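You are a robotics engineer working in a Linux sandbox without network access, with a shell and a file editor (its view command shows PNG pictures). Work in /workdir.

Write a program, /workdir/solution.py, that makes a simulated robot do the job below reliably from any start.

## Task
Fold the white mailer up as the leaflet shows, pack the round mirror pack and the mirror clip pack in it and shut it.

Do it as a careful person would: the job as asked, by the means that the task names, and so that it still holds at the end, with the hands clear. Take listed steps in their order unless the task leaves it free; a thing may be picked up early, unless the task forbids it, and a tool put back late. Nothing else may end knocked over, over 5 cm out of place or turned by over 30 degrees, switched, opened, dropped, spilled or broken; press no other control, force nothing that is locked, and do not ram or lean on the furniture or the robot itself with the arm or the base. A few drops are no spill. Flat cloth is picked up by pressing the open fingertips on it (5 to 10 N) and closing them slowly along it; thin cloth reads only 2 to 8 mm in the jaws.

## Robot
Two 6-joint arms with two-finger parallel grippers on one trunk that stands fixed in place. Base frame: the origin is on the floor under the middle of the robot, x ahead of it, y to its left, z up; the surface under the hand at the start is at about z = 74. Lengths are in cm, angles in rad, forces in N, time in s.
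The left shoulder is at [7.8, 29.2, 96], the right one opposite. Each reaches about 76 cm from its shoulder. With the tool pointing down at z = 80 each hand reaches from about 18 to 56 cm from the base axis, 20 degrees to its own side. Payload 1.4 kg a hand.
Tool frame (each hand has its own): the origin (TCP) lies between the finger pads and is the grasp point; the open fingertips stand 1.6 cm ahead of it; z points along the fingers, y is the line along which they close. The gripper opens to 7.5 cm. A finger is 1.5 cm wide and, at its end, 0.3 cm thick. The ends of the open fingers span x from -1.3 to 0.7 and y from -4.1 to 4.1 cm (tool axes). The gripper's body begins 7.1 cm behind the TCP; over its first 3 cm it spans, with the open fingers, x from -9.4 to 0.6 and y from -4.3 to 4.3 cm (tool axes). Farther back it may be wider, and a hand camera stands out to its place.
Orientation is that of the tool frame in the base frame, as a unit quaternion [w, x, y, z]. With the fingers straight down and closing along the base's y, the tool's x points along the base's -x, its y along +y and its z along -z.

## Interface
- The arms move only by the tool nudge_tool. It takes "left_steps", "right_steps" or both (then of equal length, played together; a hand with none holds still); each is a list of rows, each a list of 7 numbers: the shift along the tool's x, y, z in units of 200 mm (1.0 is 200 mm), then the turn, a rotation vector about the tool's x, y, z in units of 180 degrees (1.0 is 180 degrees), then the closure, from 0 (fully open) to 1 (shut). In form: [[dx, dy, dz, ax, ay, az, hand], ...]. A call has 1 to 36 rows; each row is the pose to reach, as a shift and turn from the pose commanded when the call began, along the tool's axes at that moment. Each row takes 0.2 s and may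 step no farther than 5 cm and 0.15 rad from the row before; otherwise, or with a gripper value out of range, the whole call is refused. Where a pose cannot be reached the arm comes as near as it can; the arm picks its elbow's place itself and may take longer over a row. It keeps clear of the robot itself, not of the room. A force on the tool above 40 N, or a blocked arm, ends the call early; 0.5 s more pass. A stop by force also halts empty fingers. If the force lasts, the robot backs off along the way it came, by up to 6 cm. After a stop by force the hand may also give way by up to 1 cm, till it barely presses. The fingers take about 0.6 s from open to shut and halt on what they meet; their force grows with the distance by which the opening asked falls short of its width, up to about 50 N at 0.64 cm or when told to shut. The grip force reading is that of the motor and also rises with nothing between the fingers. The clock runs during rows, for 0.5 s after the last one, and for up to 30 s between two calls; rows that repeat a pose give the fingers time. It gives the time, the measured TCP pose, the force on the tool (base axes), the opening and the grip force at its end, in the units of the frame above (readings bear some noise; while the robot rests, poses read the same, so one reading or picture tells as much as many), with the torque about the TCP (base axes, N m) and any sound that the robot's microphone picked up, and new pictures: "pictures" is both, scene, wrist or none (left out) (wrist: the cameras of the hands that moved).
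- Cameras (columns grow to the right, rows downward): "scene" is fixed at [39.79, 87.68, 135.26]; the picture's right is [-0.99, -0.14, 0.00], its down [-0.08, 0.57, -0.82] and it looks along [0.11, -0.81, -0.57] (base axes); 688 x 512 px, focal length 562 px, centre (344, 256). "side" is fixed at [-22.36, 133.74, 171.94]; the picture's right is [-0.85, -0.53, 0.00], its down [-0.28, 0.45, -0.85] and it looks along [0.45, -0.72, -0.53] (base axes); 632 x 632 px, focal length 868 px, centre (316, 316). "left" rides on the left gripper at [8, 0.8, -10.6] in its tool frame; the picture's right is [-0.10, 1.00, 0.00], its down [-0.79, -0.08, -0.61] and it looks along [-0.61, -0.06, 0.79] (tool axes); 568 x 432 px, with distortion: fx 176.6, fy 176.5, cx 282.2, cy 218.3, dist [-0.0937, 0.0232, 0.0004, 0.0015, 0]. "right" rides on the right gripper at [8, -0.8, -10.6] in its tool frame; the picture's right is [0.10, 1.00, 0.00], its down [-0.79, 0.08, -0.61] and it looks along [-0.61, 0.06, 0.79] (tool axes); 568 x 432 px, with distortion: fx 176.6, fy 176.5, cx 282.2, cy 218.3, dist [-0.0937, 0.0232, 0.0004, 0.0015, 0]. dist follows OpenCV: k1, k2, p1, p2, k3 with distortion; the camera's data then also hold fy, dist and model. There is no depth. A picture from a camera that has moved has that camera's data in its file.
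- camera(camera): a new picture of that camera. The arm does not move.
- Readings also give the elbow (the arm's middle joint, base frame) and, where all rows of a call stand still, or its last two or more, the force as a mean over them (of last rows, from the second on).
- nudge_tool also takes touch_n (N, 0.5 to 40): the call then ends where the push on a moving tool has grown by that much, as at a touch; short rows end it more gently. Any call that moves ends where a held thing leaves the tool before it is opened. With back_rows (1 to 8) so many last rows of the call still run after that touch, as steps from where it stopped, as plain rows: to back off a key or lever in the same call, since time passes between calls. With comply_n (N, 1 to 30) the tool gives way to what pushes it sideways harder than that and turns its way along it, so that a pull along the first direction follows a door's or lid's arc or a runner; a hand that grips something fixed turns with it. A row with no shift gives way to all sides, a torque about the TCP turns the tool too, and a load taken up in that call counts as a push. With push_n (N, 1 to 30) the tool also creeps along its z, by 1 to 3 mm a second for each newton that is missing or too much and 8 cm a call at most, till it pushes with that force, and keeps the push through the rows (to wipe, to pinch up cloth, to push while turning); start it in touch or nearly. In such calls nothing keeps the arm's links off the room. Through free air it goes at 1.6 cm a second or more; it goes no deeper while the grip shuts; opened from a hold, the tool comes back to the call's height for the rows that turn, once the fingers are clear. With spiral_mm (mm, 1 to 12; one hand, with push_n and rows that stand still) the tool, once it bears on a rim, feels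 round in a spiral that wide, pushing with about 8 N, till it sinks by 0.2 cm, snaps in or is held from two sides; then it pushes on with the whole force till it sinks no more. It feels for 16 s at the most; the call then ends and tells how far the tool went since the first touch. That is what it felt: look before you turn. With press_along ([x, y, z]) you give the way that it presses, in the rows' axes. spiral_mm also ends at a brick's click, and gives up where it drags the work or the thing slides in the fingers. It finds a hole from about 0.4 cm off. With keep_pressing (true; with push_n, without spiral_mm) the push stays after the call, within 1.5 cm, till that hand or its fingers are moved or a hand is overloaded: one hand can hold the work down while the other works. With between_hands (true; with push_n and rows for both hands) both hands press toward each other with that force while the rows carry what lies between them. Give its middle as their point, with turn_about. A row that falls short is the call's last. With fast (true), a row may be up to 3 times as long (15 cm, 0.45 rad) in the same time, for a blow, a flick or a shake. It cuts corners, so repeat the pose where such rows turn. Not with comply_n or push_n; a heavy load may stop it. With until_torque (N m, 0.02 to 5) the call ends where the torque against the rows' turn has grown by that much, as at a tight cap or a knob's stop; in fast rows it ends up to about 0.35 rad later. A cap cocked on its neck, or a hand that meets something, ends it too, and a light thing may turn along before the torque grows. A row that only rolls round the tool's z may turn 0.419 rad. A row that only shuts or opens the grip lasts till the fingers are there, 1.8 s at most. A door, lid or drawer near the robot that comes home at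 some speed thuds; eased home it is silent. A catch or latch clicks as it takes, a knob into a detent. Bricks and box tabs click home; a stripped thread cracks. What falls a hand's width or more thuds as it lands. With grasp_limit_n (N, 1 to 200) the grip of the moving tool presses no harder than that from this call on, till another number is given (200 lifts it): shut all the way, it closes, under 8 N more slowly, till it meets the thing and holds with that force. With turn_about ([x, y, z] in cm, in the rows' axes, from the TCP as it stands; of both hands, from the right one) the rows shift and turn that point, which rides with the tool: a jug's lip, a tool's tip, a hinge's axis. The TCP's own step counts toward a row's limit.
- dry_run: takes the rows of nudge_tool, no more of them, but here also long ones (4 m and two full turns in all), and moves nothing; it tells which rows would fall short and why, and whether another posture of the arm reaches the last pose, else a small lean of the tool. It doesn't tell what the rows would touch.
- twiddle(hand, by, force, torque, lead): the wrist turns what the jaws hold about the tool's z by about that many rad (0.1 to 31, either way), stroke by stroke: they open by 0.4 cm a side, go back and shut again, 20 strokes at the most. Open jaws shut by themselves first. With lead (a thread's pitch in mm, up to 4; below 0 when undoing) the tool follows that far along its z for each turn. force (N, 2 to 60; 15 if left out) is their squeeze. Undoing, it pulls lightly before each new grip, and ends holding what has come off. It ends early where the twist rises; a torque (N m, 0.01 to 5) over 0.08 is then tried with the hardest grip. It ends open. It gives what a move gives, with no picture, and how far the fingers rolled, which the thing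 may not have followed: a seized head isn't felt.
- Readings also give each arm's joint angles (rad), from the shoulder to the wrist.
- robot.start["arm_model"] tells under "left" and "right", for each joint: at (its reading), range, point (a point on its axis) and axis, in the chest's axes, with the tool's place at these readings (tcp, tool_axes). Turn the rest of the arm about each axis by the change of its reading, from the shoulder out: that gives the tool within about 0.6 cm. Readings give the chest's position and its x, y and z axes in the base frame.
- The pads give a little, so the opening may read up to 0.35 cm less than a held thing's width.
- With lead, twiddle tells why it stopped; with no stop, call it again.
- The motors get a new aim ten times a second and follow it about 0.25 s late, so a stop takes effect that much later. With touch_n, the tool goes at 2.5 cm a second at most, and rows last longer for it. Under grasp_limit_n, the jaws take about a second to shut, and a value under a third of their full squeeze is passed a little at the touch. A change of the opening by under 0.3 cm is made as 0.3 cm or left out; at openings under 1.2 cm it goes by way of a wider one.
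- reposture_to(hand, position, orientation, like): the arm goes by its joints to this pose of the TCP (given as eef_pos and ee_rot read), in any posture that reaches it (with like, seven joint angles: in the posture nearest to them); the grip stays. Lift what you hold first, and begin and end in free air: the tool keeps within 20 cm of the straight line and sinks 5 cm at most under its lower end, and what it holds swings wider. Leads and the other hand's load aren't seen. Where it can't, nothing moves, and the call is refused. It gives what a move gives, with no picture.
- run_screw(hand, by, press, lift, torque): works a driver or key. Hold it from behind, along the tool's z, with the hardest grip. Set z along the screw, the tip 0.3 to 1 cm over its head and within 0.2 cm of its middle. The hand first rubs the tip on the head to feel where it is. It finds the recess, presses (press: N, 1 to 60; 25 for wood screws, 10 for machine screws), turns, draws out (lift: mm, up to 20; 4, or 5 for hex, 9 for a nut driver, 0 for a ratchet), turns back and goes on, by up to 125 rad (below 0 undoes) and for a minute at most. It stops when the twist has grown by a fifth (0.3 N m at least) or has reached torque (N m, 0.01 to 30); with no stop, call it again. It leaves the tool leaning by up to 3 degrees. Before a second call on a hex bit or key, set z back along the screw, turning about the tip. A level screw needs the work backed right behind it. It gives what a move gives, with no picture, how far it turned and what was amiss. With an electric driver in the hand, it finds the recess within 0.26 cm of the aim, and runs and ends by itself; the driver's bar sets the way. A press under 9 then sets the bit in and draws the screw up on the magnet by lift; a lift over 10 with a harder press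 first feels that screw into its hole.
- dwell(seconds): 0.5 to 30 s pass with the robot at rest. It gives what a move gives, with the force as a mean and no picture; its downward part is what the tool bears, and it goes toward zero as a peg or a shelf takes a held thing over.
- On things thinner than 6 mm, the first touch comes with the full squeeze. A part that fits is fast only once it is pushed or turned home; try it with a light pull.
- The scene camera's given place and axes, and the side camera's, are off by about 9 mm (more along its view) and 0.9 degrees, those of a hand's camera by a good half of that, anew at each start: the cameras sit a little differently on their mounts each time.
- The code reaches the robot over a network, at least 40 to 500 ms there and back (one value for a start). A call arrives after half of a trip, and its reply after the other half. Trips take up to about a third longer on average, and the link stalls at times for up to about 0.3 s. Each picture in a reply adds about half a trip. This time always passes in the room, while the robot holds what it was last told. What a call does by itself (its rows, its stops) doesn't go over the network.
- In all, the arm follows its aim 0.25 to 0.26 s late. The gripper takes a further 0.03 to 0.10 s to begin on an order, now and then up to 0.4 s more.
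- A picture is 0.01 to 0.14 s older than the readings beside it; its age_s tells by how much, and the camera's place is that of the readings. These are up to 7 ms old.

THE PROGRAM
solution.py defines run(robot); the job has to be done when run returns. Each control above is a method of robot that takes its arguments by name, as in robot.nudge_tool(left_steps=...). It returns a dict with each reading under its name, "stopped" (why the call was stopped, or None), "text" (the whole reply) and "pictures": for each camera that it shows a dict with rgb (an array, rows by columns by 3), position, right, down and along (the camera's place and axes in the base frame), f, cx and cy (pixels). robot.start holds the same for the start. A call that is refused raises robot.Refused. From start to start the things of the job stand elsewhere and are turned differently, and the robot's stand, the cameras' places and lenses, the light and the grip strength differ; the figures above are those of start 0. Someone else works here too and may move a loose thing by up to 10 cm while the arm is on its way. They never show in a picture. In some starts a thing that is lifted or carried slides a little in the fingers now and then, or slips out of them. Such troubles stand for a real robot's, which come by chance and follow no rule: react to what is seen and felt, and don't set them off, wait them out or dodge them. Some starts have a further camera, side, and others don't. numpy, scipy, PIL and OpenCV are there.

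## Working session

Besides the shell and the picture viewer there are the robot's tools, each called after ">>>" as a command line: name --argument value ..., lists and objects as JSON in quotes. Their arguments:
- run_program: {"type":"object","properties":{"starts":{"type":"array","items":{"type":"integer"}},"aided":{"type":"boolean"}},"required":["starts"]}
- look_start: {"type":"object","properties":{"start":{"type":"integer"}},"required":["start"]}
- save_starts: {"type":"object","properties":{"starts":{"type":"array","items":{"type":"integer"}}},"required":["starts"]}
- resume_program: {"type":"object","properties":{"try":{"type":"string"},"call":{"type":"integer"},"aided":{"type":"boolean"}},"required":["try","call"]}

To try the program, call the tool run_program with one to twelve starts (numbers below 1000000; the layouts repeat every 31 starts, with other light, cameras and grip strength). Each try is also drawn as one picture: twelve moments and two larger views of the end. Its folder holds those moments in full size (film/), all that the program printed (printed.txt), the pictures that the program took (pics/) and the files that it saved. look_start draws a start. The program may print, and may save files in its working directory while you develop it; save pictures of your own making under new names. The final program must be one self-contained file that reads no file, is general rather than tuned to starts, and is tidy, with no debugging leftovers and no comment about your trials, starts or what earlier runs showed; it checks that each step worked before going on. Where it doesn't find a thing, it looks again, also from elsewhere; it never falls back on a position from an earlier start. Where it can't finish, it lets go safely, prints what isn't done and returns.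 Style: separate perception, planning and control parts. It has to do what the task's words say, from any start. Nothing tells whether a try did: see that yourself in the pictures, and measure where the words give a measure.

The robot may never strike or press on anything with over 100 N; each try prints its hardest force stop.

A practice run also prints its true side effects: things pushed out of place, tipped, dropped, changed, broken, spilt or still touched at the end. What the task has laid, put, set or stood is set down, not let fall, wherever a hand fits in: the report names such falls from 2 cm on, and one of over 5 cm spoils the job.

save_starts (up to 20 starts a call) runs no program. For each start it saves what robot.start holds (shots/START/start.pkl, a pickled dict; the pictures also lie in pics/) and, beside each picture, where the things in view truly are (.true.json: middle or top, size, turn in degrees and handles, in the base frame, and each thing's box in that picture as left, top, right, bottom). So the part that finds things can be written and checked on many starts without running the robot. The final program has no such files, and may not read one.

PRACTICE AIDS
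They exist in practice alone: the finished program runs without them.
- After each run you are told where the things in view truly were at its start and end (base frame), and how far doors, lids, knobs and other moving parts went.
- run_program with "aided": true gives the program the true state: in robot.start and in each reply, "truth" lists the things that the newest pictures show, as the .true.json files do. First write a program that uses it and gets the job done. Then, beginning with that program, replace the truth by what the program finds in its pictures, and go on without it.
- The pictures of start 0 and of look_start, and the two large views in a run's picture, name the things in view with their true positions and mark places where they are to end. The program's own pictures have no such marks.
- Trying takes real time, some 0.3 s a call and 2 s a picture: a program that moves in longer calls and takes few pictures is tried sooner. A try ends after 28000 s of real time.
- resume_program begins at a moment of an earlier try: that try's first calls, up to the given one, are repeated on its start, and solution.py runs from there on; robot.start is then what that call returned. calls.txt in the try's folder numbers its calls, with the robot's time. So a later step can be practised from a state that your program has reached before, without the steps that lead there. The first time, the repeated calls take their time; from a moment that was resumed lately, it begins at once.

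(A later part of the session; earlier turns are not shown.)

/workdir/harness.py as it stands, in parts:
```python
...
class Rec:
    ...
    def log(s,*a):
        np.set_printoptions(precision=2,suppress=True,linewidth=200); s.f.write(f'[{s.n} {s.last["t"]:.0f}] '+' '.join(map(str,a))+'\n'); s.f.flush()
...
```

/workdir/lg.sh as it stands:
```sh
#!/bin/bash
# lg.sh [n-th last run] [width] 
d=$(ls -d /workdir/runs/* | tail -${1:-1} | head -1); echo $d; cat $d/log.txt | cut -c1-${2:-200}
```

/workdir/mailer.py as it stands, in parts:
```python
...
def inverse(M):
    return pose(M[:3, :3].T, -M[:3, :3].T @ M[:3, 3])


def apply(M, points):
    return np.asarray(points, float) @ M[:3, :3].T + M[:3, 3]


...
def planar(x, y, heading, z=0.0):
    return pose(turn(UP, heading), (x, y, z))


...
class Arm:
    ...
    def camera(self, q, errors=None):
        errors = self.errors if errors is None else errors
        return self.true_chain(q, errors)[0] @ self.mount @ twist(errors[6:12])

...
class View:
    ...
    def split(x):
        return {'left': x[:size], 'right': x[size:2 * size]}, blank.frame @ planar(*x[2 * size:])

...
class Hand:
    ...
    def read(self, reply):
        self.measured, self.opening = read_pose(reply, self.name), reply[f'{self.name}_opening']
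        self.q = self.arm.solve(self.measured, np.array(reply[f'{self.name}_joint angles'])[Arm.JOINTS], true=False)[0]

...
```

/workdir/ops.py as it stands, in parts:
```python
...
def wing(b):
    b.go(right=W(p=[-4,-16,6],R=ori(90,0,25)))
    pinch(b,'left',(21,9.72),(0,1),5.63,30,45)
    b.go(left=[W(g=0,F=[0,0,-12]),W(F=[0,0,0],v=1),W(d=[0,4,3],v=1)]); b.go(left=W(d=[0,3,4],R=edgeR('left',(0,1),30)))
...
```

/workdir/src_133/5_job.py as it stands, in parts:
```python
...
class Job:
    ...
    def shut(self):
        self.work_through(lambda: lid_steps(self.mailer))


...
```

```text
truly, parts that move: white mailer front wall turns from 90 (shut) to 0 (open) degrees: 0 at the start, 0 to 156.9 on the way, 89.3 at the end; white mailer right front ear turns from 90 (shut) to 0 (open) degrees: -0 at the start, -64.6 to 138.2 on the way, 89.6 at the end; white mailer left inner wall turns from 90 (shut) to 0 (open) degrees: 0 at the start, -0.1 to 106.6 on the way, 91.1 at the end; white mailer right outer wall turns from 90 (shut) to 0 (open) degrees: 0 at the start, -0.1 to 90.4 on the way, 89.6 at the end; white mailer left front ear turns from 90 (shut) to 0 (open) degrees: -0 at the start, -64.6 to 142.6 on the way, 89.6 at the end; white mailer right wall top turns from 90 (shut) to 0 (open) degrees: 0 at the start, -1 to 99.6 on the way, 89.7 at the end; white mailer left wall top turns from 90 (shut) to 0 (open) degrees: 0 at the start, -1.3 to 96.2 on the way, 88.3 at the end; white mailer right inner wall turns from 90 (shut) to 0 (open) degrees: 0 at the start, -0.1 to 107.4 on the way, 89.7 at the end
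The mailer is folded, packed and shut.

start 103: the program ran to its end; ended at 1364 s after 426 calls; force stops 0; side effects: none; picture: runs/133_start103/film.png
truly, at the start (base frame, cm): white mailer middle [29.5, 0.5, 74.1], turned -61.0 degrees; round mirror pack middle [32.5, 42.8, 75.0], turned 121.0 degrees; white mailer inside top [29.9, 0.7, 74.3], turned -61.0 degrees; mirror clip pack middle [29.1, -28.2, 75.0], turned 127.0 degrees; white mailer left back ear middle [31.6, 17.1, 74.1], turned to 0.0 degrees (shut 90.0, open 0.0); white mailer right outer wall middle [36.4, -11.9, 74.1], turned to 0.0 degrees (shut 90.0, open 0.0); white mailer left lid wing middle [41.0, 20.8, 74.1], turned to 0.0 degrees (shut 90.0, open 0.0); white mailer right wall top middle [38.2, -15.2, 74.1], turned to 0.0 degrees (shut 90.0, open 0.0); white mailer right front ear middle [27.4, -16.1, 74.1], turned to -0.0 degrees (shut 90.0, open 0.0); white mailer right inner wall middle [40.0, -18.3, 74.1], turned to 0.0 degrees (shut 90.0, open 0.0); white mailer front wall middle [20.8, -4.4, 74.1], turned to 0.0 degrees (shut 90.0, open 0.0); white mailer right back ear middle [44.7, -6.5, 74.1], turned to 0.0 degrees (shut 90.0, open 0.0); white mailer left outer wall middle [22.6, 12.9, 74.1], turned to 0.0 degrees (shut 90.0, open 0.0); white mailer left wall top middle [20.8, 16.1, 74.1], turned to 0.0 degrees (shut 90.0, open 0.0); white mailer back wall middle [38.3, 5.3, 74.1], turned to -0.0 degrees (shut 90.0, open 0.0); white mailer left inner wall middle [19.1, 19.3, 74.1], turned to 0.0 degrees (shut 90.0, open 0.0)
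truly, at the end (base frame, cm): white mailer middle [40.1, -3.4, 74.1], turned -1.0 degrees; round mirror pack middle [35.5, -3.1, 75.3], turned 90.0 degrees; white mailer inside top [40.1, -3.0, 74.3], turned -1.0 degrees; mirror clip pack middle [42.8, -3.1, 75.3], turned -2.0 degrees; white mailer tuck flap middle [40.0, -9.7, 79.0], turned to 95.2 degrees (shut 90.0, open 0.0); white mailer front wall middle [40.0, -10.0, 77.5], turned to 89.7 degrees (shut 90.0, open 0.0); white mailer back wall middle [40.1, 3.2, 77.5], turned to 90.9 degrees (shut 90.0, open 0.0); white mailer left front ear middle [29.5, -6.9, 77.4], turned to 89.6 degrees (shut 90.0, open 0.0); white mailer left back ear middle [29.6, 0.3, 77.3], turned to 89.6 degrees (shut 90.0, open 0.0); white mailer left wall top middle [29.5, -3.3, 80.9], turned to 88.9 degrees (shut 90.0, open 0.0); white mailer lid middle [40.1, -3.3, 81.4], turned to 83.9 degrees (shut 90.0, open 0.0); white mailer left lid wing middle [30.7, -3.5, 79.0], turned to 98.7 degrees (shut 90.0, open 0.0); white mailer left inner wall middle [29.9, -3.3, 77.6], turned to 90.5 degrees (shut 90.0, open 0.0); white mailer left outer wall middle [29.2, -3.2, 77.5], turned to 89.6 degrees (shut 90.0, open 0.0); white mailer right front ear middle [50.5, -7.2, 77.4], turned to 89.6 degrees (shut 90.0, open 0.0); white mailer right lid wing middle [48.6, -3.7, 79.2], turned to 117.4 degrees (shut 90.0, open 0.0)
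truly, parts that move: white mailer left back ear turns from 90 (shut) to 0 (open) degrees: 0 at the start, -73.2 to 141.6 on the way, 89.6 at the end; white mailer right outer wall turns from 90 (shut) to 0 (open) degrees: 0 at the start, -0.7 to 90.4 on the way, 89.6 at the end; white mailer left lid wing turns from 90 (shut) to 0 (open) degrees: 0 at the start, 0 to 170.2 on the way, 98.7 at the end; white mailer right wall top turns from 90 (shut) to 0 (open) degrees: 0 at the start, -1.5 to 99.6 on the way, 91.8 at the end; white mailer right front ear turns from 90 (shut) to 0 (open) degrees: -0 at the start, -62.4 to 135 on the way, 89.6 at the end; white mailer right inner wall turns from 90 (shut) to 0 (open) degrees: 0 at the start, -0.1 to 107.5 on the way, 87.6 at the end; white mailer front wall turns from 90 (shut) to 0 (open) degrees: 0 at the start, 0 to 156.2 on the way, 89.7 at the end; white mailer right back ear turns from 90 (shut) to 0 (open) degrees: 0 at the start, -73.2 to 137.9 on the way, 89.6 at the end
The mailer is folded, packed and shut.

start 104: the program ran to its end; ended at 1562 s after 457 calls; force stops 0; side effects: none; picture: runs/133_start104/film.png
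truly, at the start (base frame, cm): white mailer middle [38.7, 13.8, 74.1], turned -112.0 degrees; round mirror pack middle [39.7, 42.5, 75.0], turned -114.0 degrees; white mailer inside top [39.1, 13.6, 74.3], turned -112.0 degrees; mirror clip pack middle [39.1, -27.9, 75.0], turned 146.0 degrees; white mailer right inner wall middle [30.7, -6.2, 74.1], turned to 0.0 degrees (shut 90.0, open 0.0); white mailer right wall top middle [32.1, -2.8, 74.1], turned to 0.0 degrees (shut 90.0, open 0.0); white mailer right outer wall middle [33.4, 0.6, 74.1], turned to 0.0 degrees (shut 90.0, open 0.0); white mailer right front ear middle [24.5, 5.0, 74.1], turned to -0.0 degrees (shut 90.0, open 0.0); white mailer right back ear middle [42.9, -2.4, 74.1], turned to 0.0 degrees (shut 90.0, open 0.0); white mailer left front ear middle [34.6, 30.0, 74.1], turned to -0.0 degrees (shut 90.0, open 0.0); white mailer front wall middle [29.5, 17.5, 74.1], turned to 0.0 degrees (shut 90.0, open 0.0); white mailer right lid wing middle [52.7, -5.0, 74.1], turned to 0.0 degrees (shut 90.0, open 0.0); white mailer back wall middle [48.0, 10.1, 74.1], turned to -0.0 degrees (shut 90.0, open 0.0); white mailer left inner wall middle [46.8, 33.8, 74.1], turned to 0.0 degrees (shut 90.0, open 0.0); white mailer left wall top middle [45.4, 30.4, 74.1], turned to 0.0 degrees (shut 90.0, open 0.0); white mailer left outer wall middle [44.0, 27.0, 74.1], turned to 0.0 degrees (shut 90.0, open 0.0)
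truly, at the end (base frame, cm): white mailer middle [39.1, -1.7, 74.1], turned -1.0 degrees; round mirror pack middle [34.5, -1.3, 75.3], turned -91.0 degrees; white mailer inside top [39.1, -1.3, 74.3], turned -1.0 degrees; mirror clip pack middle [43.0, -2.2, 75.3], turned -2.0 degrees; white mailer front wall middle [39.0, -8.4, 77.5], turned to 89.2 degrees (shut 90.0, open 0.0); white mailer tuck flap middle [39.0, -8.1, 77.4], turned to 88.7 degrees (shut 90.0, open 0.0); white mailer back wall middle [39.3, 4.8, 77.5], turned to 91.1 degrees (shut 90.0, open 0.0); white mailer left front ear middle [28.5, -5.2, 77.4], turned to 89.6 degrees (shut 90.0, open 0.0); white mailer left back ear middle [28.7, 2.1, 77.3], turned to 89.6 degrees (shut 90.0, open 0.0); white mailer left wall top middle [28.6, -1.5, 80.9], turned to 88.2 degrees (shut 90.0, open 0.0); white mailer lid middle [39.1, -1.7, 80.6], turned to 90.9 degrees (shut 90.0, open 0.0); white mailer left lid wing middle [29.8, -1.5, 78.1], turned to 98.3 degrees (shut 90.0, open 0.0); white mailer left inner wall middle [29.0, -1.5, 77.6], turned to 91.2 degrees (shut 90.0, open 0.0); white mailer left outer wall middle [28.3, -1.5, 77.5], turned to 89.6 degrees (shut 90.0, open 0.0); white mailer right front ear middle [49.5, -5.7, 77.4], turned to 89.6 degrees (shut 90.0, open 0.0); white mailer right wall top middle [49.6, -2.0, 80.8], turned to 92.0 degrees (shut 90.0, open 0.0)
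truly, parts that move: white mailer right inner wall turns from 90 (shut) to 0 (open) degrees: 0 at the start, -0.1 to 106.9 on the way, 87.4 at the end; white mailer right wall top turns from 90 (shut) to 0 (open) degrees: 0 at the start, -1 to 99.6 on the way, 92 at the end; white mailer right outer wall turns from 90 (shut) to 0 (open) degrees: 0 at the start, -0.1 to 90.4 on the way, 89.6 at the end; white mailer right front ear turns from 90 (shut) to 0 (open) degrees: -0 at the start, -68.6 to 137.4 on the way, 89.6 at the end; white mailer right back ear turns from 90 (shut) to 0 (open) degrees: 0 at the start, -71.5 to 139.4 on the way, 89.6 at the end; white mailer left front ear turns from 90 (shut) to 0 (open) degrees: -0 at the start, -68.6 to 140.4 on the way, 89.6 at the end; white mailer front wall turns from 90 (shut) to 0 (open) degrees: 0 at the start, 0 to 158.1 on the way, 89.2 at the end; white mailer right lid wing turns from 90 (shut) to 0 (open) degrees: 0 at the start, -3.6 to 168 on the way, 98.2 at the end
Trouble with packing the mirror clip pack: stopped in row 8 (right hand): the held thing left the tool
The mailer is folded, packed and shut.

start 105: the program ran to its end; ended at 1465 s after 488 calls; force stops 0; side effects: none; picture: runs/133_start105/film.png
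truly, at the start (base frame, cm): white mailer middle [43.6, 10.1, 74.1], turned -117.0 degrees; round mirror pack middle [47.1, 45.0, 75.0], turned -33.0 degrees; white mailer inside top [43.9, 10.0, 74.3], turned -117.0 degrees; mirror clip pack middle [48.2, -23.3, 75.0], turned -65.0 degrees; white mailer front wall middle [34.7, 14.7, 74.1], turned to 0.0 degrees (shut 90.0, open 0.0); white mailer right front ear middle [28.6, 2.6, 74.1], turned to -0.0 degrees (shut 90.0, open 0.0); white mailer left front ear middle [40.9, 26.6, 74.1], turned to -0.0 degrees (shut 90.0, open 0.0); white mailer right outer wall middle [37.1, -2.5, 74.1], turned to 0.0 degrees (shut 90.0, open 0.0); white mailer left outer wall middle [50.0, 22.8, 74.1], turned to 0.0 degrees (shut 90.0, open 0.0); white mailer right wall top middle [35.4, -5.8, 74.1], turned to 0.0 degrees (shut 90.0, open 0.0); white mailer left wall top middle [51.7, 26.1, 74.1], turned to 0.0 degrees (shut 90.0, open 0.0); white mailer back wall middle [52.5, 5.6, 74.1], turned to -0.0 degrees (shut 90.0, open 0.0); white mailer right inner wall middle [33.8, -9.0, 74.1], turned to 0.0 degrees (shut 90.0, open 0.0); white mailer left inner wall middle [53.4, 29.3, 74.1], turned to 0.0 degrees (shut 90.0, open 0.0); white mailer right back ear middle [46.2, -6.4, 74.1], turned to 0.0 degrees (shut 90.0, open 0.0); white mailer left back ear middle [58.5, 17.6, 74.1], turned to 0.0 degrees (shut 90.0, open 0.0)
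truly, at the end (base frame, cm): white mailer middle [40.0, -3.0, 74.1], turned 0.0 degrees; round mirror pack middle [35.2, -2.6, 75.3], turned 0.0 degrees; white mailer front wall middle [39.9, -9.6, 77.5], turned to 89.2 degrees (shut 90.0, open 0.0); white mailer tuck flap middle [39.9, -9.3, 77.4], turned to 88.7 degrees (shut 90.0, open 0.0); white mailer back wall middle [40.0, 3.6, 77.5], turned to 91.1 degrees (shut 90.0, open 0.0); white mailer left front ear middle [29.4, -6.6, 77.4], turned to 89.6 degrees (shut 90.0, open 0.0); white mailer left back ear middle [29.5, 0.7, 77.3], turned to 89.6 degrees (shut 90.0, open 0.0); white mailer left wall top middle [29.5, -2.9, 80.9], turned to 89.0 degrees (shut 90.0, open 0.0); white mailer lid middle [40.0, -2.9, 80.6], turned to 90.9 degrees (shut 90.0, open 0.0); white mailer left lid wing middle [30.7, -2.9, 78.1], turned to 99.9 degrees (shut 90.0, open 0.0); white mailer left inner wall middle [29.8, -2.9, 77.6], turned to 90.4 degrees (shut 90.0, open 0.0); white mailer left outer wall middle [29.1, -2.9, 77.5], turned to 89.6 degrees (shut 90.0, open 0.0); white mailer right front ear middle [50.5, -6.7, 77.4], turned to 89.6 degrees (shut 90.0, open 0.0); white mailer right wall top middle [50.5, -3.0, 80.8], turned to 91.1 degrees (shut 90.0, open 0.0); white mailer right lid wing middle [49.3, -3.0, 78.1], turned to 97.9 degrees (shut 90.0, open 0.0); white mailer right inner wall middle [50.1, -3.0, 77.5], turned to 88.3 degrees (shut 90.0, open 0.0)
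truly, parts that move: white mailer front wall turns from 90 (shut) to 0 (open) degrees: 0 at the start, 0 to 158.8 on the way, 89.2 at the end; white mailer right front ear turns from 90 (shut) to 0 (open) degrees: -0 at the start, -70.7 to 139 on the way, 89.6 at the end; white mailer left front ear turns from 90 (shut) to 0 (open) degrees: -0 at the start, -70.7 to 140.4 on the way, 89.6 at the end; white mailer right outer wall turns from 90 (shut) to 0 (open) degrees: 0 at the start, -0.1 to 90.4 on the way, 89.6 at the end; white mailer left outer wall turns from 90 (shut) to 0 (open) degrees: 0 at the start, -0.1 to 90.6 on the way, 89.6 at the end; white mailer right wall top turns from 90 (shut) to 0 (open) degrees: 0 at the start, -1 to 99.6 on the way, 91.1 at the end; white mailer left wall top turns from 90 (shut) to 0 (open) degrees: 0 at the start, -1 to 99.3 on the way, 89 at the end; white mailer back wall turns from 90 (shut) to 0 (open) degrees: -0 at the start, -0.1 to 159 on the way, 91.1 at the end
Trouble with moving the mirror clip pack aside: the mirror clip pack is not in the jaws, which are 0.0 cm apart
The mailer is folded, packed and shut.

start 106: the program ran to its end; ended at 1446 s after 444 calls; force stops 0; side effects: none; picture: runs/133_start106/film.png
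truly, at the start (base frame, cm): white mailer middle [41.3, 3.9, 74.1], turned -77.0 degrees; round mirror pack middle [49.8, 40.0, 75.0], turned 142.0 degrees; white mailer inside top [41.7, 4.0, 74.3], turned -77.0 degrees; mirror clip pack middle [52.8, -28.4, 75.0], turned 158.0 degrees; white mailer left wall top middle [37.4, 21.3, 74.1], turned to 0.0 degrees (shut 90.0, open 0.0); white mailer left inner wall middle [36.6, 24.9, 74.1], turned to 0.0 degrees (shut 90.0, open 0.0); white mailer left outer wall middle [38.2, 17.7, 74.1], turned to 0.0 degrees (shut 90.0, open 0.0); white mailer right front ear middle [34.6, -11.5, 74.1], turned to -0.0 degrees (shut 90.0, open 0.0); white mailer front wall middle [31.6, 1.7, 74.1], turned to 0.0 degrees (shut 90.0, open 0.0); white mailer left front ear middle [28.7, 14.9, 74.1], turned to -0.0 degrees (shut 90.0, open 0.0); white mailer left back ear middle [48.0, 19.2, 74.1], turned to 0.0 degrees (shut 90.0, open 0.0); white mailer right outer wall middle [44.4, -10.0, 74.1], turned to 0.0 degrees (shut 90.0, open 0.0); white mailer right wall top middle [45.2, -13.6, 74.1], turned to 0.0 degrees (shut 90.0, open 0.0); white mailer right inner wall middle [46.0, -17.1, 74.1], turned to 0.0 degrees (shut 90.0, open 0.0); white mailer left lid wing middle [58.1, 20.2, 74.1], turned to 0.0 degrees (shut 90.0, open 0.0); white mailer back wall middle [51.1, 6.1, 74.1], turned to -0.0 degrees (shut 90.0, open 0.0)
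truly, at the end (base frame, cm): white mailer middle [37.7, -3.7, 74.1], turned 0.0 degrees; round mirror pack middle [32.8, -3.6, 75.3], turned -178.0 degrees; white mailer inside top [37.7, -3.3, 74.3], turned 0.0 degrees; mirror clip pack middle [41.5, -3.5, 75.3], turned -1.0 degrees; white mailer front wall middle [37.7, -10.4, 77.5], turned to 89.2 degrees (shut 90.0, open 0.0); white mailer tuck flap middle [37.7, -10.1, 77.4], turned to 88.7 degrees (shut 90.0, open 0.0); white mailer back wall middle [37.7, 2.9, 77.5], turned to 91.1 degrees (shut 90.0, open 0.0); white mailer left front ear middle [27.2, -7.4, 77.4], turned to 89.6 degrees (shut 90.0, open 0.0); white mailer left wall top middle [27.2, -3.7, 80.9], turned to 88.9 degrees (shut 90.0, open 0.0); white mailer left back ear middle [27.2, -0.1, 77.3], turned to 89.6 degrees (shut 90.0, open 0.0); white mailer lid middle [37.7, -3.7, 80.6], turned to 90.9 degrees (shut 90.0, open 0.0); white mailer left lid wing middle [28.5, -3.7, 78.2], turned to 103.0 degrees (shut 90.0, open 0.0); white mailer left inner wall middle [27.5, -3.7, 77.6], turned to 90.5 degrees (shut 90.0, open 0.0); white mailer left outer wall middle [26.8, -3.7, 77.5], turned to 89.6 degrees (shut 90.0, open 0.0); white mailer right front ear middle [48.2, -7.4, 77.4], turned to 89.6 degrees (shut 90.0, open 0.0); white mailer right wall top middle [48.2, -3.7, 80.9], turned to 89.7 degrees (shut 90.0, open 0.0)
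truly, parts that move: white mailer left wall top turns from 90 (shut) to 0 (open) degrees: 0 at the start, -1 to 99.4 on the way, 88.9 at the end; white mailer left inner wall turns from 90 (shut) to 0 (open) degrees: 0 at the start, -0.1 to 108.6 on the way, 90.5 at the end; white mailer left outer wall turns from 90 (shut) to 0 (open) degrees: 0 at the start, -0.1 to 90.5 on the way, 89.6 at the end; white mailer right front ear turns from 90 (shut) to 0 (open) degrees: -0 at the start, -71.1 to 139.7 on the way, 89.6 at the end; white mailer front wall turns from 90 (shut) to 0 (open) degrees: 0 at the start, 0 to 158.9 on the way, 89.2 at the end; white mailer left front ear turns from 90 (shut) to 0 (open) degrees: -0 at the start, -71.1 to 139.7 on the way, 89.6 at the end; white mailer left back ear turns from 90 (shut) to 0 (open) degrees: 0 at the start, -75.2 to 142.2 on the way, 89.6 at the end; white mailer right outer wall turns from 90 (shut) to 0 (open) degrees: 0 at the start, -0.1 to 90.4 on the way, 89.6 at the end
The mailer is folded, packed and shut.

start 107: the program ran to its end; ended at 1516 s after 498 calls; force stops 0; side effects: none; picture: runs/133_start107/film.png
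truly, at the start (base frame, cm): white mailer middle [40.9, 3.1, 74.1], turned -52.0 degrees; round mirror pack middle [48.3, 36.3, 75.0], turned 177.0 degrees; white mailer inside top [41.3, 3.4, 74.3], turned -52.0 degrees; mirror clip pack middle [41.2, -38.5, 75.0], turned 47.0 degrees; white mailer front wall middle [33.1, -3.1, 74.1], turned to 0.0 degrees (shut 90.0, open 0.0); white mailer right front ear middle [41.6, -13.6, 74.1], turned to -0.0 degrees (shut 90.0, open 0.0); white mailer right outer wall middle [49.8, -8.0, 74.1], turned to 0.0 degrees (shut 90.0, open 0.0); white mailer left front ear middle [24.8, 7.5, 74.1], turned to -0.0 degrees (shut 90.0, open 0.0); white mailer right wall top middle [52.1, -10.9, 74.1], turned to 0.0 degrees (shut 90.0, open 0.0); white mailer right inner wall middle [54.3, -13.7, 74.1], turned to 0.0 degrees (shut 90.0, open 0.0); white mailer left outer wall middle [32.1, 14.2, 74.1], turned to 0.0 degrees (shut 90.0, open 0.0); white mailer left inner wall middle [27.6, 20.0, 74.1], turned to 0.0 degrees (shut 90.0, open 0.0); white mailer back wall middle [48.8, 9.3, 74.1], turned to -0.0 degrees (shut 90.0, open 0.0); white mailer right back ear middle [57.1, -1.3, 74.1], turned to 0.0 degrees (shut 90.0, open 0.0); white mailer left wall top middle [29.8, 17.1, 74.1], turned to 0.0 degrees (shut 90.0, open 0.0); white mailer left back ear middle [40.3, 19.8, 74.1], turned to 0.0 degrees (shut 90.0, open 0.0)
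truly, at the end (base frame, cm): white mailer middle [38.3, -4.1, 74.1], turned -2.0 degrees; round mirror pack middle [33.6, -4.0, 75.3], turned 179.0 degrees; white mailer inside top [38.3, -3.7, 74.3], turned -2.0 degrees; mirror clip pack middle [42.1, -4.0, 75.3], turned 178.0 degrees; white mailer front wall middle [38.1, -10.8, 77.5], turned to 89.3 degrees (shut 90.0, open 0.0); white mailer tuck flap middle [38.1, -10.5, 77.4], turned to 88.6 degrees (shut 90.0, open 0.0); white mailer back wall middle [38.6, 2.4, 77.5], turned to 91.1 degrees (shut 90.0, open 0.0); white mailer left front ear middle [27.7, -7.4, 77.4], turned to 89.6 degrees (shut 90.0, open 0.0); white mailer left wall top middle [27.8, -3.8, 80.9], turned to 89.0 degrees (shut 90.0, open 0.0); white mailer left back ear middle [27.9, -0.2, 77.3], turned to 89.6 degrees (shut 90.0, open 0.0); white mailer lid middle [38.3, -4.1, 80.6], turned to 91.0 degrees (shut 90.0, open 0.0); white mailer left lid wing middle [29.2, -3.8, 78.2], turned to 103.0 degrees (shut 90.0, open 0.0); white mailer left inner wall middle [28.2, -3.8, 77.6], turned to 90.4 degrees (shut 90.0, open 0.0); white mailer left outer wall middle [27.5, -3.7, 77.5], turned to 89.6 degrees (shut 90.0, open 0.0); white mailer right front ear middle [48.7, -8.2, 77.4], turned to 89.6 degrees (shut 90.0, open 0.0); white mailer right wall top middle [48.8, -4.5, 80.9], turned to 89.5 degrees (shut 90.0, open 0.0)
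truly, parts that move: white mailer front wall turns from 90 (shut) to 0 (open) degrees: 0 at the start, 0 to 158.4 on the way, 89.3 at the end; white mailer right front ear turns from 90 (shut) to 0 (open) degrees: -0 at the start, -69.5 to 138.5 on the way, 89.6 at the end; white mailer right outer wall turns from 90 (shut) to 0 (open) degrees: 0 at the start, -0.1 to 90.4 on the way, 89.6 at the end; white mailer left front ear turns from 90 (shut) to 0 (open) degrees: -0 at the start, -69.5 to 139.6 on the way, 89.6 at the end; white mailer right wall top turns from 90 (shut) to 0 (open) degrees: 0 at the start, -1.4 to 99.6 on the way, 89.5 at the end; white mailer right inner wall turns from 90 (shut) to 0 (open) degrees: 0 at the start, -0.1 to 108.8 on the way, 89.9 at the end; white mailer left outer wall turns from 90 (shut) to 0 (open) degrees: 0 at the start, -0.1 to 90.5 on the way, 89.6 at the end; white mailer left inner wall turns from 90 (shut) to 0 (open) degrees: 0 at the start, 0 to 108.7 on the way, 90.4 at the end
The mailer is folded, packed and shut.

start 108: the program ran to its end; ended at 1500 s after 480 calls; force stops 0; side effects: none; picture: runs/133_start108/film.png
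truly, at the start (base frame, cm): white mailer middle [38.0, 7.3, 74.1], turned -79.0 degrees; round mirror pack middle [40.7, 36.6, 75.0], turned 49.0 degrees; white mailer inside top [38.4, 7.4, 74.3], turned -79.0 degrees; mirror clip pack middle [38.1, -23.8, 75.0], turned 177.0 degrees; white mailer right front ear middle [31.0, -7.9, 74.1], turned to -0.0 degrees (shut 90.0, open 0.0); white mailer right outer wall middle [40.8, -6.6, 74.1], turned to 0.0 degrees (shut 90.0, open 0.0); white mailer right wall top middle [41.5, -10.3, 74.1], turned to 0.0 degrees (shut 90.0, open 0.0); white mailer right inner wall middle [42.2, -13.8, 74.1], turned to 0.0 degrees (shut 90.0, open 0.0); white mailer front wall middle [28.2, 5.3, 74.1], turned to 0.0 degrees (shut 90.0, open 0.0); white mailer left front ear middle [25.7, 18.6, 74.1], turned to -0.0 degrees (shut 90.0, open 0.0); white mailer left outer wall middle [35.3, 21.2, 74.1], turned to 0.0 degrees (shut 90.0, open 0.0); white mailer right back ear middle [50.3, -4.0, 74.1], turned to 0.0 degrees (shut 90.0, open 0.0); white mailer left wall top middle [34.6, 24.8, 74.1], turned to 0.0 degrees (shut 90.0, open 0.0); white mailer left inner wall middle [33.8, 28.4, 74.1], turned to 0.0 degrees (shut 90.0, open 0.0); white mailer back wall middle [47.9, 9.2, 74.1], turned to -0.0 degrees (shut 90.0, open 0.0); white mailer left back ear middle [45.1, 22.4, 74.1], turned to 0.0 degrees (shut 90.0, open 0.0)
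truly, at the end (base frame, cm): white mailer middle [39.2, -3.4, 74.1], turned -3.0 degrees; round mirror pack middle [34.7, -2.7, 75.3], turned 87.0 degrees; white mailer inside top [39.2, -3.0, 74.3], turned -3.0 degrees; mirror clip pack middle [43.0, -3.3, 75.3], turned -3.0 degrees; white mailer front wall middle [38.8, -10.1, 77.5], turned to 89.2 degrees (shut 90.0, open 0.0); white mailer tuck flap middle [38.9, -9.8, 77.4], turned to 88.7 degrees (shut 90.0, open 0.0); white mailer back wall middle [39.5, 3.2, 77.5], turned to 91.1 degrees (shut 90.0, open 0.0); white mailer left front ear middle [28.5, -6.6, 77.4], turned to 89.6 degrees (shut 90.0, open 0.0); white mailer left back ear middle [28.8, 0.6, 77.3], turned to 89.6 degrees (shut 90.0, open 0.0); white mailer left wall top middle [28.6, -2.9, 80.9], turned to 89.5 degrees (shut 90.0, open 0.0); white mailer lid middle [39.2, -3.4, 80.6], turned to 90.9 degrees (shut 90.0, open 0.0); white mailer left lid wing middle [29.8, -3.0, 78.1], turned to 96.8 degrees (shut 90.0, open 0.0); white mailer left inner wall middle [29.0, -2.9, 77.6], turned to 89.9 degrees (shut 90.0, open 0.0); white mailer left outer wall middle [28.3, -2.9, 77.5], turned to 89.6 degrees (shut 90.0, open 0.0); white mailer right front ear middle [49.5, -7.6, 77.4], turned to 89.6 degrees (shut 90.0, open 0.0); white mailer right wall top middle [49.7, -3.9, 80.9], turned to 90.4 degrees (shut 90.0, open 0.0)
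truly, parts that move: white mailer right front ear turns from 90 (shut) to 0 (open) degrees: -0 at the start, -70.9 to 135.5 on the way, 89.6 at the end; white mailer right outer wall turns from 90 (shut) to 0 (open) degrees: 0 at the start, -0.1 to 90.4 on the way, 89.6 at the end; white mailer right wall top turns from 90 (shut) to 0 (open) degrees: 0 at the start, -1.3 to 99.6 on the way, 90.4 at the end; white mailer right inner wall turns from 90 (shut) to 0 (open) degrees: 0 at the start, -0.1 to 107 on the way, 89 at the end; white mailer front wall turns from 90 (shut) to 0 (open) degrees: 0 at the start, 0 to 158.9 on the way, 89.2 at the end; white mailer left front ear turns from 90 (shut) to 0 (open) degrees: -0 at the start, -70.9 to 141.5 on the way, 89.6 at the end; white mailer left outer wall turns from 90 (shut) to 0 (open) degrees: 0 at the start, -0.1 to 90.5 on the way, 89.6 at the end; white mailer right back ear turns from 90 (shut) to 0 (open) degrees: 0 at the start, -73 to 138.4 on the way, 89.6 at the end
Trouble with packing the round mirror pack: the round mirror pack is not in the jaws, which are 0.0 cm apart
The mailer is folded, packed and shut.

start 109: the program ran to its end; ended at 1528 s after 475 calls; force stops 0; side effects: none; picture: runs/133_start109/film.png
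truly, at the start (base frame, cm): white mailer middle [41.7, 3.5, 74.1], turned -52.0 degrees; round mirror pack middle [36.0, 37.4, 75.0], turned -166.0 degrees; white mailer inside top [42.0, 3.7, 74.3], turned -52.0 degrees; mirror clip pack middle [35.3, -31.6, 75.0], turned -171.0 degrees; white mailer left outer wall middle [33.1, 14.7, 74.1], turned to 0.0 degrees (shut 90.0, open 0.0); white mailer left wall top middle [30.8, 17.7, 74.1], turned to 0.0 degrees (shut 90.0, open 0.0); white mailer front wall middle [33.8, -2.6, 74.1], turned to 0.0 degrees (shut 90.0, open 0.0); white mailer right front ear middle [42.1, -13.2, 74.1], turned to -0.0 degrees (shut 90.0, open 0.0); white mailer left inner wall middle [28.6, 20.5, 74.1], turned to 0.0 degrees (shut 90.0, open 0.0); white mailer left front ear middle [25.7, 8.2, 74.1], turned to -0.0 degrees (shut 90.0, open 0.0); white mailer left back ear middle [41.3, 20.2, 74.1], turned to 0.0 degrees (shut 90.0, open 0.0); white mailer right outer wall middle [50.4, -7.8, 74.1], turned to 0.0 degrees (shut 90.0, open 0.0); white mailer right wall top middle [52.6, -10.7, 74.1], turned to 0.0 degrees (shut 90.0, open 0.0); white mailer back wall middle [49.7, 9.6, 74.1], turned to -0.0 degrees (shut 90.0, open 0.0); white mailer right inner wall middle [54.9, -13.5, 74.1], turned to 0.0 degrees (shut 90.0, open 0.0); white mailer left lid wing middle [50.1, 25.4, 74.1], turned to 0.0 degrees (shut 90.0, open 0.0)
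truly, at the end (base frame, cm): white mailer middle [39.7, -3.1, 74.1], turned -1.0 degrees; round mirror pack middle [35.0, -2.8, 75.3], turned -180.0 degrees; white mailer inside top [39.7, -2.7, 74.3], turned -1.0 degrees; mirror clip pack middle [42.5, -3.2, 75.3], turned -4.0 degrees; white mailer tuck flap middle [39.6, -9.4, 79.1], turned to 95.7 degrees (shut 90.0, open 0.0); white mailer front wall middle [39.6, -9.7, 77.5], turned to 89.7 degrees (shut 90.0, open 0.0); white mailer back wall middle [39.9, 3.5, 77.5], turned to 91.1 degrees (shut 90.0, open 0.0); white mailer left back ear middle [29.3, 0.7, 77.3], turned to 89.6 degrees (shut 90.0, open 0.0); white mailer left front ear middle [29.1, -6.5, 77.4], turned to 89.6 degrees (shut 90.0, open 0.0); white mailer left wall top middle [29.2, -2.8, 80.9], turned to 89.1 degrees (shut 90.0, open 0.0); white mailer lid middle [39.7, -3.0, 81.5], turned to 83.4 degrees (shut 90.0, open 0.0); white mailer left lid wing middle [30.6, -3.2, 79.0], turned to 102.9 degrees (shut 90.0, open 0.0); white mailer left inner wall middle [29.6, -2.9, 77.6], turned to 90.3 degrees (shut 90.0, open 0.0); white mailer left outer wall middle [28.9, -2.8, 77.5], turned to 89.6 degrees (shut 90.0, open 0.0); white mailer right front ear middle [50.2, -6.9, 77.4], turned to 89.6 degrees (shut 90.0, open 0.0); white mailer right lid wing middle [48.3, -3.5, 79.2], turned to 116.7 degrees (shut 90.0, open 0.0)
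truly, parts that move: white mailer left outer wall turns from 90 (shut) to 0 (open) degrees: 0 at the start, -0.1 to 90.7 on the way, 89.6 at the end; white mailer left wall top turns from 90 (shut) to 0 (open) degrees: 0 at the start, -0.8 to 99.3 on the way, 89.1 at the end; white mailer front wall turns from 90 (shut) to 0 (open) degrees: 0 at the start, 0 to 159 on the way, 89.7 at the end; white mailer right front ear turns from 90 (shut) to 0 (open) degrees: -0 at the start, -71.2 to 139.8 on the way, 89.6 at the end; white mailer left inner wall turns from 90 (shut) to 0 (open) degrees: 0 at the start, -0.1 to 104.4 on the way, 90.3 at the end; white mailer left front ear turns from 90 (shut) to 0 (open) degrees: -0 at the start, -71.2 to 140.1 on the way, 89.6 at the end; white mailer left back ear turns from 90 (shut) to 0 (open) degrees: 0 at the start, -74.7 to 141.3 on the way, 89.6 at the end; white mailer right outer wall turns from 90 (shut) to 0 (open) degrees: 0 at the start, -0.1 to 90.4 on the way, 89.6 at the end
The mailer is folded, packed and shut.
```

View /workdir/runs/133_start103/film.png

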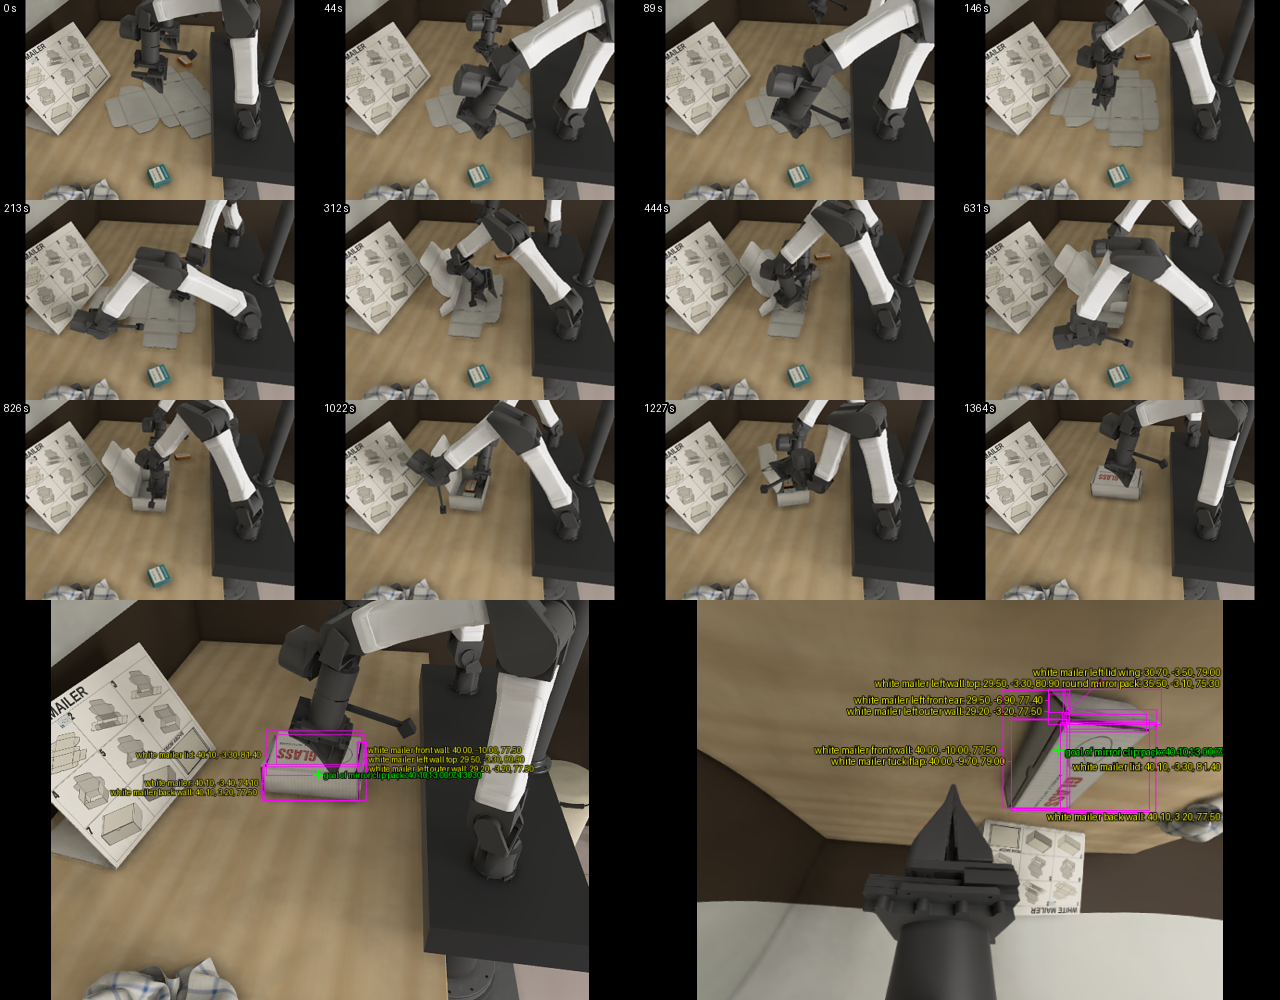

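```bash
cd /workdir
ls runs/133_start103 runs/133_start103/film; ls runs/133_start103/pics | tail -24; tail -75 runs/133_start103/calls.txt | cut -c1-110 | head -5
```

```text
runs/133_start103:
calls.txt
film
film.png
pics
printed.txt
solution.py

runs/133_start103/film:
00_0s.png
01_44s.png
02_89s.png
03_146s.png
04_213s.png
05_312s.png
06_444s.png
07_631s.png
08_826s.png
09_1022s.png
10_1227s.png
11_1364s.png
419_left.json
419_left.png
420_right.json
420_right.png
428_left.json
428_left.png
429_right.json
429_right.png
443_left.json
443_left.png
444_right.json
444_right.png
452_left.json
452_left.png
453_right.json
453_right.png
463_left.json
463_left.png
464_right.json
464_right.png
483_left.json
483_left.png
484_right.json
484_right.png
352 1104.9 s dwell
353 1108.9 s nudge_tool
354 1111.7 s nudge_tool
355 1116.2 s nudge_tool
356 1116.3 s camera
```

```bash
cd /workdir && grep -n camera runs/133_start103/calls.txt | tail -12 | cut -d: -f2 | tr '\n' ';'; cat > solution.py <<'E'
def run(robot):
    for c in ('scene','left','right'):
        for x in robot.camera(camera=c)['truth']:
            if 'pack' in x['name'] or 'wing' in x['name'] or x['name']=='white mailer': open('log.txt','a').write(str([c,x['name'],x['centre'],x.get('yaw'),x.get('now')])+'\n')
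E
python3 - <<'E'
import sys,glob,re
sys.path.insert(0,'/workdir')
import harness
from mailer import *
for d in sorted(glob.glob('/workdir/runs/132*')+glob.glob('/workdir/runs/129*')):
    L=open(d+'/log.txt').read().splitlines(); o=[]
    for i,l in enumerate(L):
        if '== packing' in l:
            j=next(k for k in range(i+1,len(L)) if re.search(r'\] +\(',L[k]))
            ps=[x for x in L[i:j] if ' pack ' in x and 'true' in x]
            if not ps: continue
            b=[float(v) for v in re.search(r'\((\S+) (\S+) (\S+)\)',L[j]).groups()]; F=inverse(planar(*b,74))
            v=[[float(u) for u in s.split()] for s in re.findall(r'\[([^\]]*)\]',ps[-1])[1:]]
            o.append('%s seen %.1f %.1f true %.1f %.1f'%(l.split()[5][:5] if 'round' not in l else 'round',*apply(F,v[0])[:2],*apply(F,v[1])[:2]))
    print(d[-11:],' | '.join(o))
E
```

```text
364 1158.7 s camera;365 1158.9 s camera;373 1180.4 s camera;374 1180.5 s camera;387 1239.9 s camera;388 1240.1 s camera;396 1265.6 s camera;397 1265.7 s camera;406 1293.8 s camera;407 1293.9 s camera;425 1363.7 s camera;426 1363.8 s camera;/129_start1 round seen 0.6 4.2 true 0.5 4.6 | mirro seen 0.7 -3.6 true 0.5 -3.9
129_start10 round seen 0.4 4.5 true 0.2 4.7 | mirro seen 1.0 -3.4 true 0.5 -4.0
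129_start18 round seen 0.9 3.7 true 0.7 4.4 | mirro seen 0.7 -3.9 true 0.1 -4.2
129_start20 round seen 0.9 4.1 true 0.6 4.4 | mirro seen 1.2 -3.5 true 0.8 -3.9
129_start21 round seen 0.6 4.4 true 0.6 4.7 | mirro seen 0.5 -3.6 true 0.4 -3.7
/129_start7 round seen 0.6 4.4 true 0.5 4.8 | mirro seen 0.6 -3.4 true 0.1 -3.9
132_start22 round seen 0.9 4.2 true 0.5 4.6 | mirro seen 0.6 -3.1 true 0.5 -3.4
132_start23 round seen 0.6 4.2 true 0.4 4.5 | mirro seen 0.5 -3.6 true 0.2 -3.8
132_start24 round seen 0.8 3.9 true 0.5 4.1 | mirro seen 0.7 -3.6 true 0.3 -3.9
132_start25 round seen 0.8 4.1 true 0.7 4.7 | mirro seen 0.8 -3.4 true 0.4 -3.8
132_start26 round seen 1.1 4.4 true 0.4 5.0 | mirro seen 0.7 -3.4 true 0.4 -3.8
132_start28 round seen 0.8 4.2 true 0.5 4.6 | mirro seen 0.7 -3.5 true 0.2 -4.0
```

>>> resume_program --try "133_start103" --call 397 --aided true

```text
start 103: the program ran to its end; ended at 1266 s after 3 calls; force stops 0; side effects: none; picture: runs/134_start103/film.png
truly, at the start (base frame, cm): white mailer middle [29.5, 0.5, 74.1], turned -61.0 degrees; round mirror pack middle [32.5, 42.8, 75.0], turned 121.0 degrees; white mailer inside top [29.9, 0.7, 74.3], turned -61.0 degrees; mirror clip pack middle [29.1, -28.2, 75.0], turned 127.0 degrees; white mailer left back ear middle [31.6, 17.1, 74.1], turned to 0.0 degrees (shut 90.0, open 0.0); white mailer right outer wall middle [36.4, -11.9, 74.1], turned to 0.0 degrees (shut 90.0, open 0.0); white mailer left lid wing middle [41.0, 20.8, 74.1], turned to 0.0 degrees (shut 90.0, open 0.0); white mailer right wall top middle [38.2, -15.2, 74.1], turned to 0.0 degrees (shut 90.0, open 0.0); white mailer right front ear middle [27.4, -16.1, 74.1], turned to -0.0 degrees (shut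 90.0, open 0.0); white mailer right inner wall middle [40.0, -18.3, 74.1], turned to 0.0 degrees (shut 90.0, open 0.0); white mailer front wall middle [20.8, -4.4, 74.1], turned to 0.0 degrees (shut 90.0, open 0.0); white mailer right back ear middle [44.7, -6.5, 74.1], turned to 0.0 degrees (shut 90.0, open 0.0); white mailer left outer wall middle [22.6, 12.9, 74.1], turned to 0.0 degrees (shut 90.0, open 0.0); white mailer left wall top middle [20.8, 16.1, 74.1], turned to 0.0 degrees (shut 90.0, open 0.0); white mailer back wall middle [38.3, 5.3, 74.1], turned to -0.0 degrees (shut 90.0, open 0.0); white mailer left inner wall middle [19.1, 19.3, 74.1], turned to 0.0 degrees (shut 90.0, open 0.0)
truly, at the end (base frame, cm): white mailer middle [39.9, -2.8, 74.1], turned -1.0 degrees; round mirror pack middle [35.4, -2.5, 75.3], turned 90.0 degrees; white mailer inside top [39.9, -2.4, 74.3], turned -1.0 degrees; mirror clip pack middle [44.2, -2.7, 75.3], turned -3.0 degrees; white mailer tuck flap middle [40.0, 6.0, 95.5], turned to 56.8 degrees (shut 90.0, open 0.0); white mailer left lid wing middle [30.7, 3.7, 87.9], turned to 98.8 degrees (shut 90.0, open 0.0); white mailer lid middle [40.0, 5.9, 87.0], turned to -17.8 degrees (shut 90.0, open 0.0); white mailer back wall middle [40.0, 3.9, 77.5], turned to 89.7 degrees (shut 90.0, open 0.0); white mailer right lid wing middle [49.1, 3.5, 87.9], turned to 103.3 degrees (shut 90.0, open 0.0); white mailer front wall middle [39.8, -9.4, 77.5], turned to 90.1 degrees (shut 90.0, open 0.0); white mailer left back ear middle [29.4, 1.0, 77.4], turned to 89.6 degrees (shut 90.0, open 0.0); white mailer left front ear middle [29.4, -6.3, 77.4], turned to 89.6 degrees (shut 90.0, open 0.0); white mailer left wall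 top middle [29.4, -2.7, 80.9], turned to 88.9 degrees (shut 90.0, open 0.0); white mailer left inner wall middle [29.8, -2.7, 77.6], turned to 90.5 degrees (shut 90.0, open 0.0); white mailer left outer wall middle [29.1, -2.7, 77.5], turned to 89.6 degrees (shut 90.0, open 0.0); white mailer right back ear middle [50.5, 0.7, 77.4], turned to 89.6 degrees (shut 90.0, open 0.0)
truly, parts that move: white mailer left back ear turns from 90 (shut) to 0 (open) degrees: 0 at the start, -73.2 to 141.6 on the way, 89.6 at the end; white mailer right outer wall turns from 90 (shut) to 0 (open) degrees: 0 at the start, -0.7 to 90.4 on the way, 89.6 at the end; white mailer left lid wing turns from 90 (shut) to 0 (open) degrees: 0 at the start, 0 to 170.2 on the way, 98.8 at the end; white mailer right wall top turns from 90 (shut) to 0 (open) degrees: 0 at the start, -1.5 to 99.6 on the way, 91.9 at the end; white mailer right front ear turns from 90 (shut) to 0 (open) degrees: -0 at the start, -62.4 to 135 on the way, 89.6 at the end; white mailer right inner wall turns from 90 (shut) to 0 (open) degrees: 0 at the start, -0.1 to 107.5 on the way, 87.5 at the end; white mailer front wall turns from 90 (shut) to 0 (open) degrees: 0 at the start, 0 to 156.2 on the way, 90.1 at the end; white mailer right back ear turns from 90 (shut) to 0 (open) degrees: 0 at the start, -73.2 to 137.9 on the way, 89.6 at the end
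```

```bash
cd /workdir && ./lg.sh 1 200
```

```text
/workdir/runs/134_start103
['scene', 'white mailer', [39.9, -2.8, 74.1], -1.0, None]
['scene', 'round mirror pack', [35.4, -2.5, 75.3], 90.0, None]
['scene', 'mirror clip pack', [44.2, -2.7, 75.3], -3.0, None]
['scene', 'white mailer left lid wing', [30.7, 3.7, 87.9], None, 98.8]
['scene', 'white mailer right lid wing', [49.1, 3.5, 87.9], None, 103.3]
['left', 'white mailer', [39.9, -2.8, 74.1], -1.0, None]
['left', 'round mirror pack', [35.4, -2.5, 75.3], 90.0, None]
['left', 'mirror clip pack', [44.2, -2.7, 75.3], -3.0, None]
['left', 'white mailer left lid wing', [30.7, 3.7, 87.9], None, 98.8]
['left', 'white mailer right lid wing', [49.1, 3.5, 87.9], None, 103.3]
['right', 'white mailer', [39.9, -2.8, 74.1], -1.0, None]
['right', 'round mirror pack', [35.4, -2.5, 75.3], 90.0, None]
['right', 'mirror clip pack', [44.2, -2.7, 75.3], -3.0, None]
['right', 'white mailer left lid wing', [30.7, 3.7, 87.9], None, 98.8]
['right', 'white mailer right lid wing', [49.1, 3.5, 87.9], None, 103.3]
```

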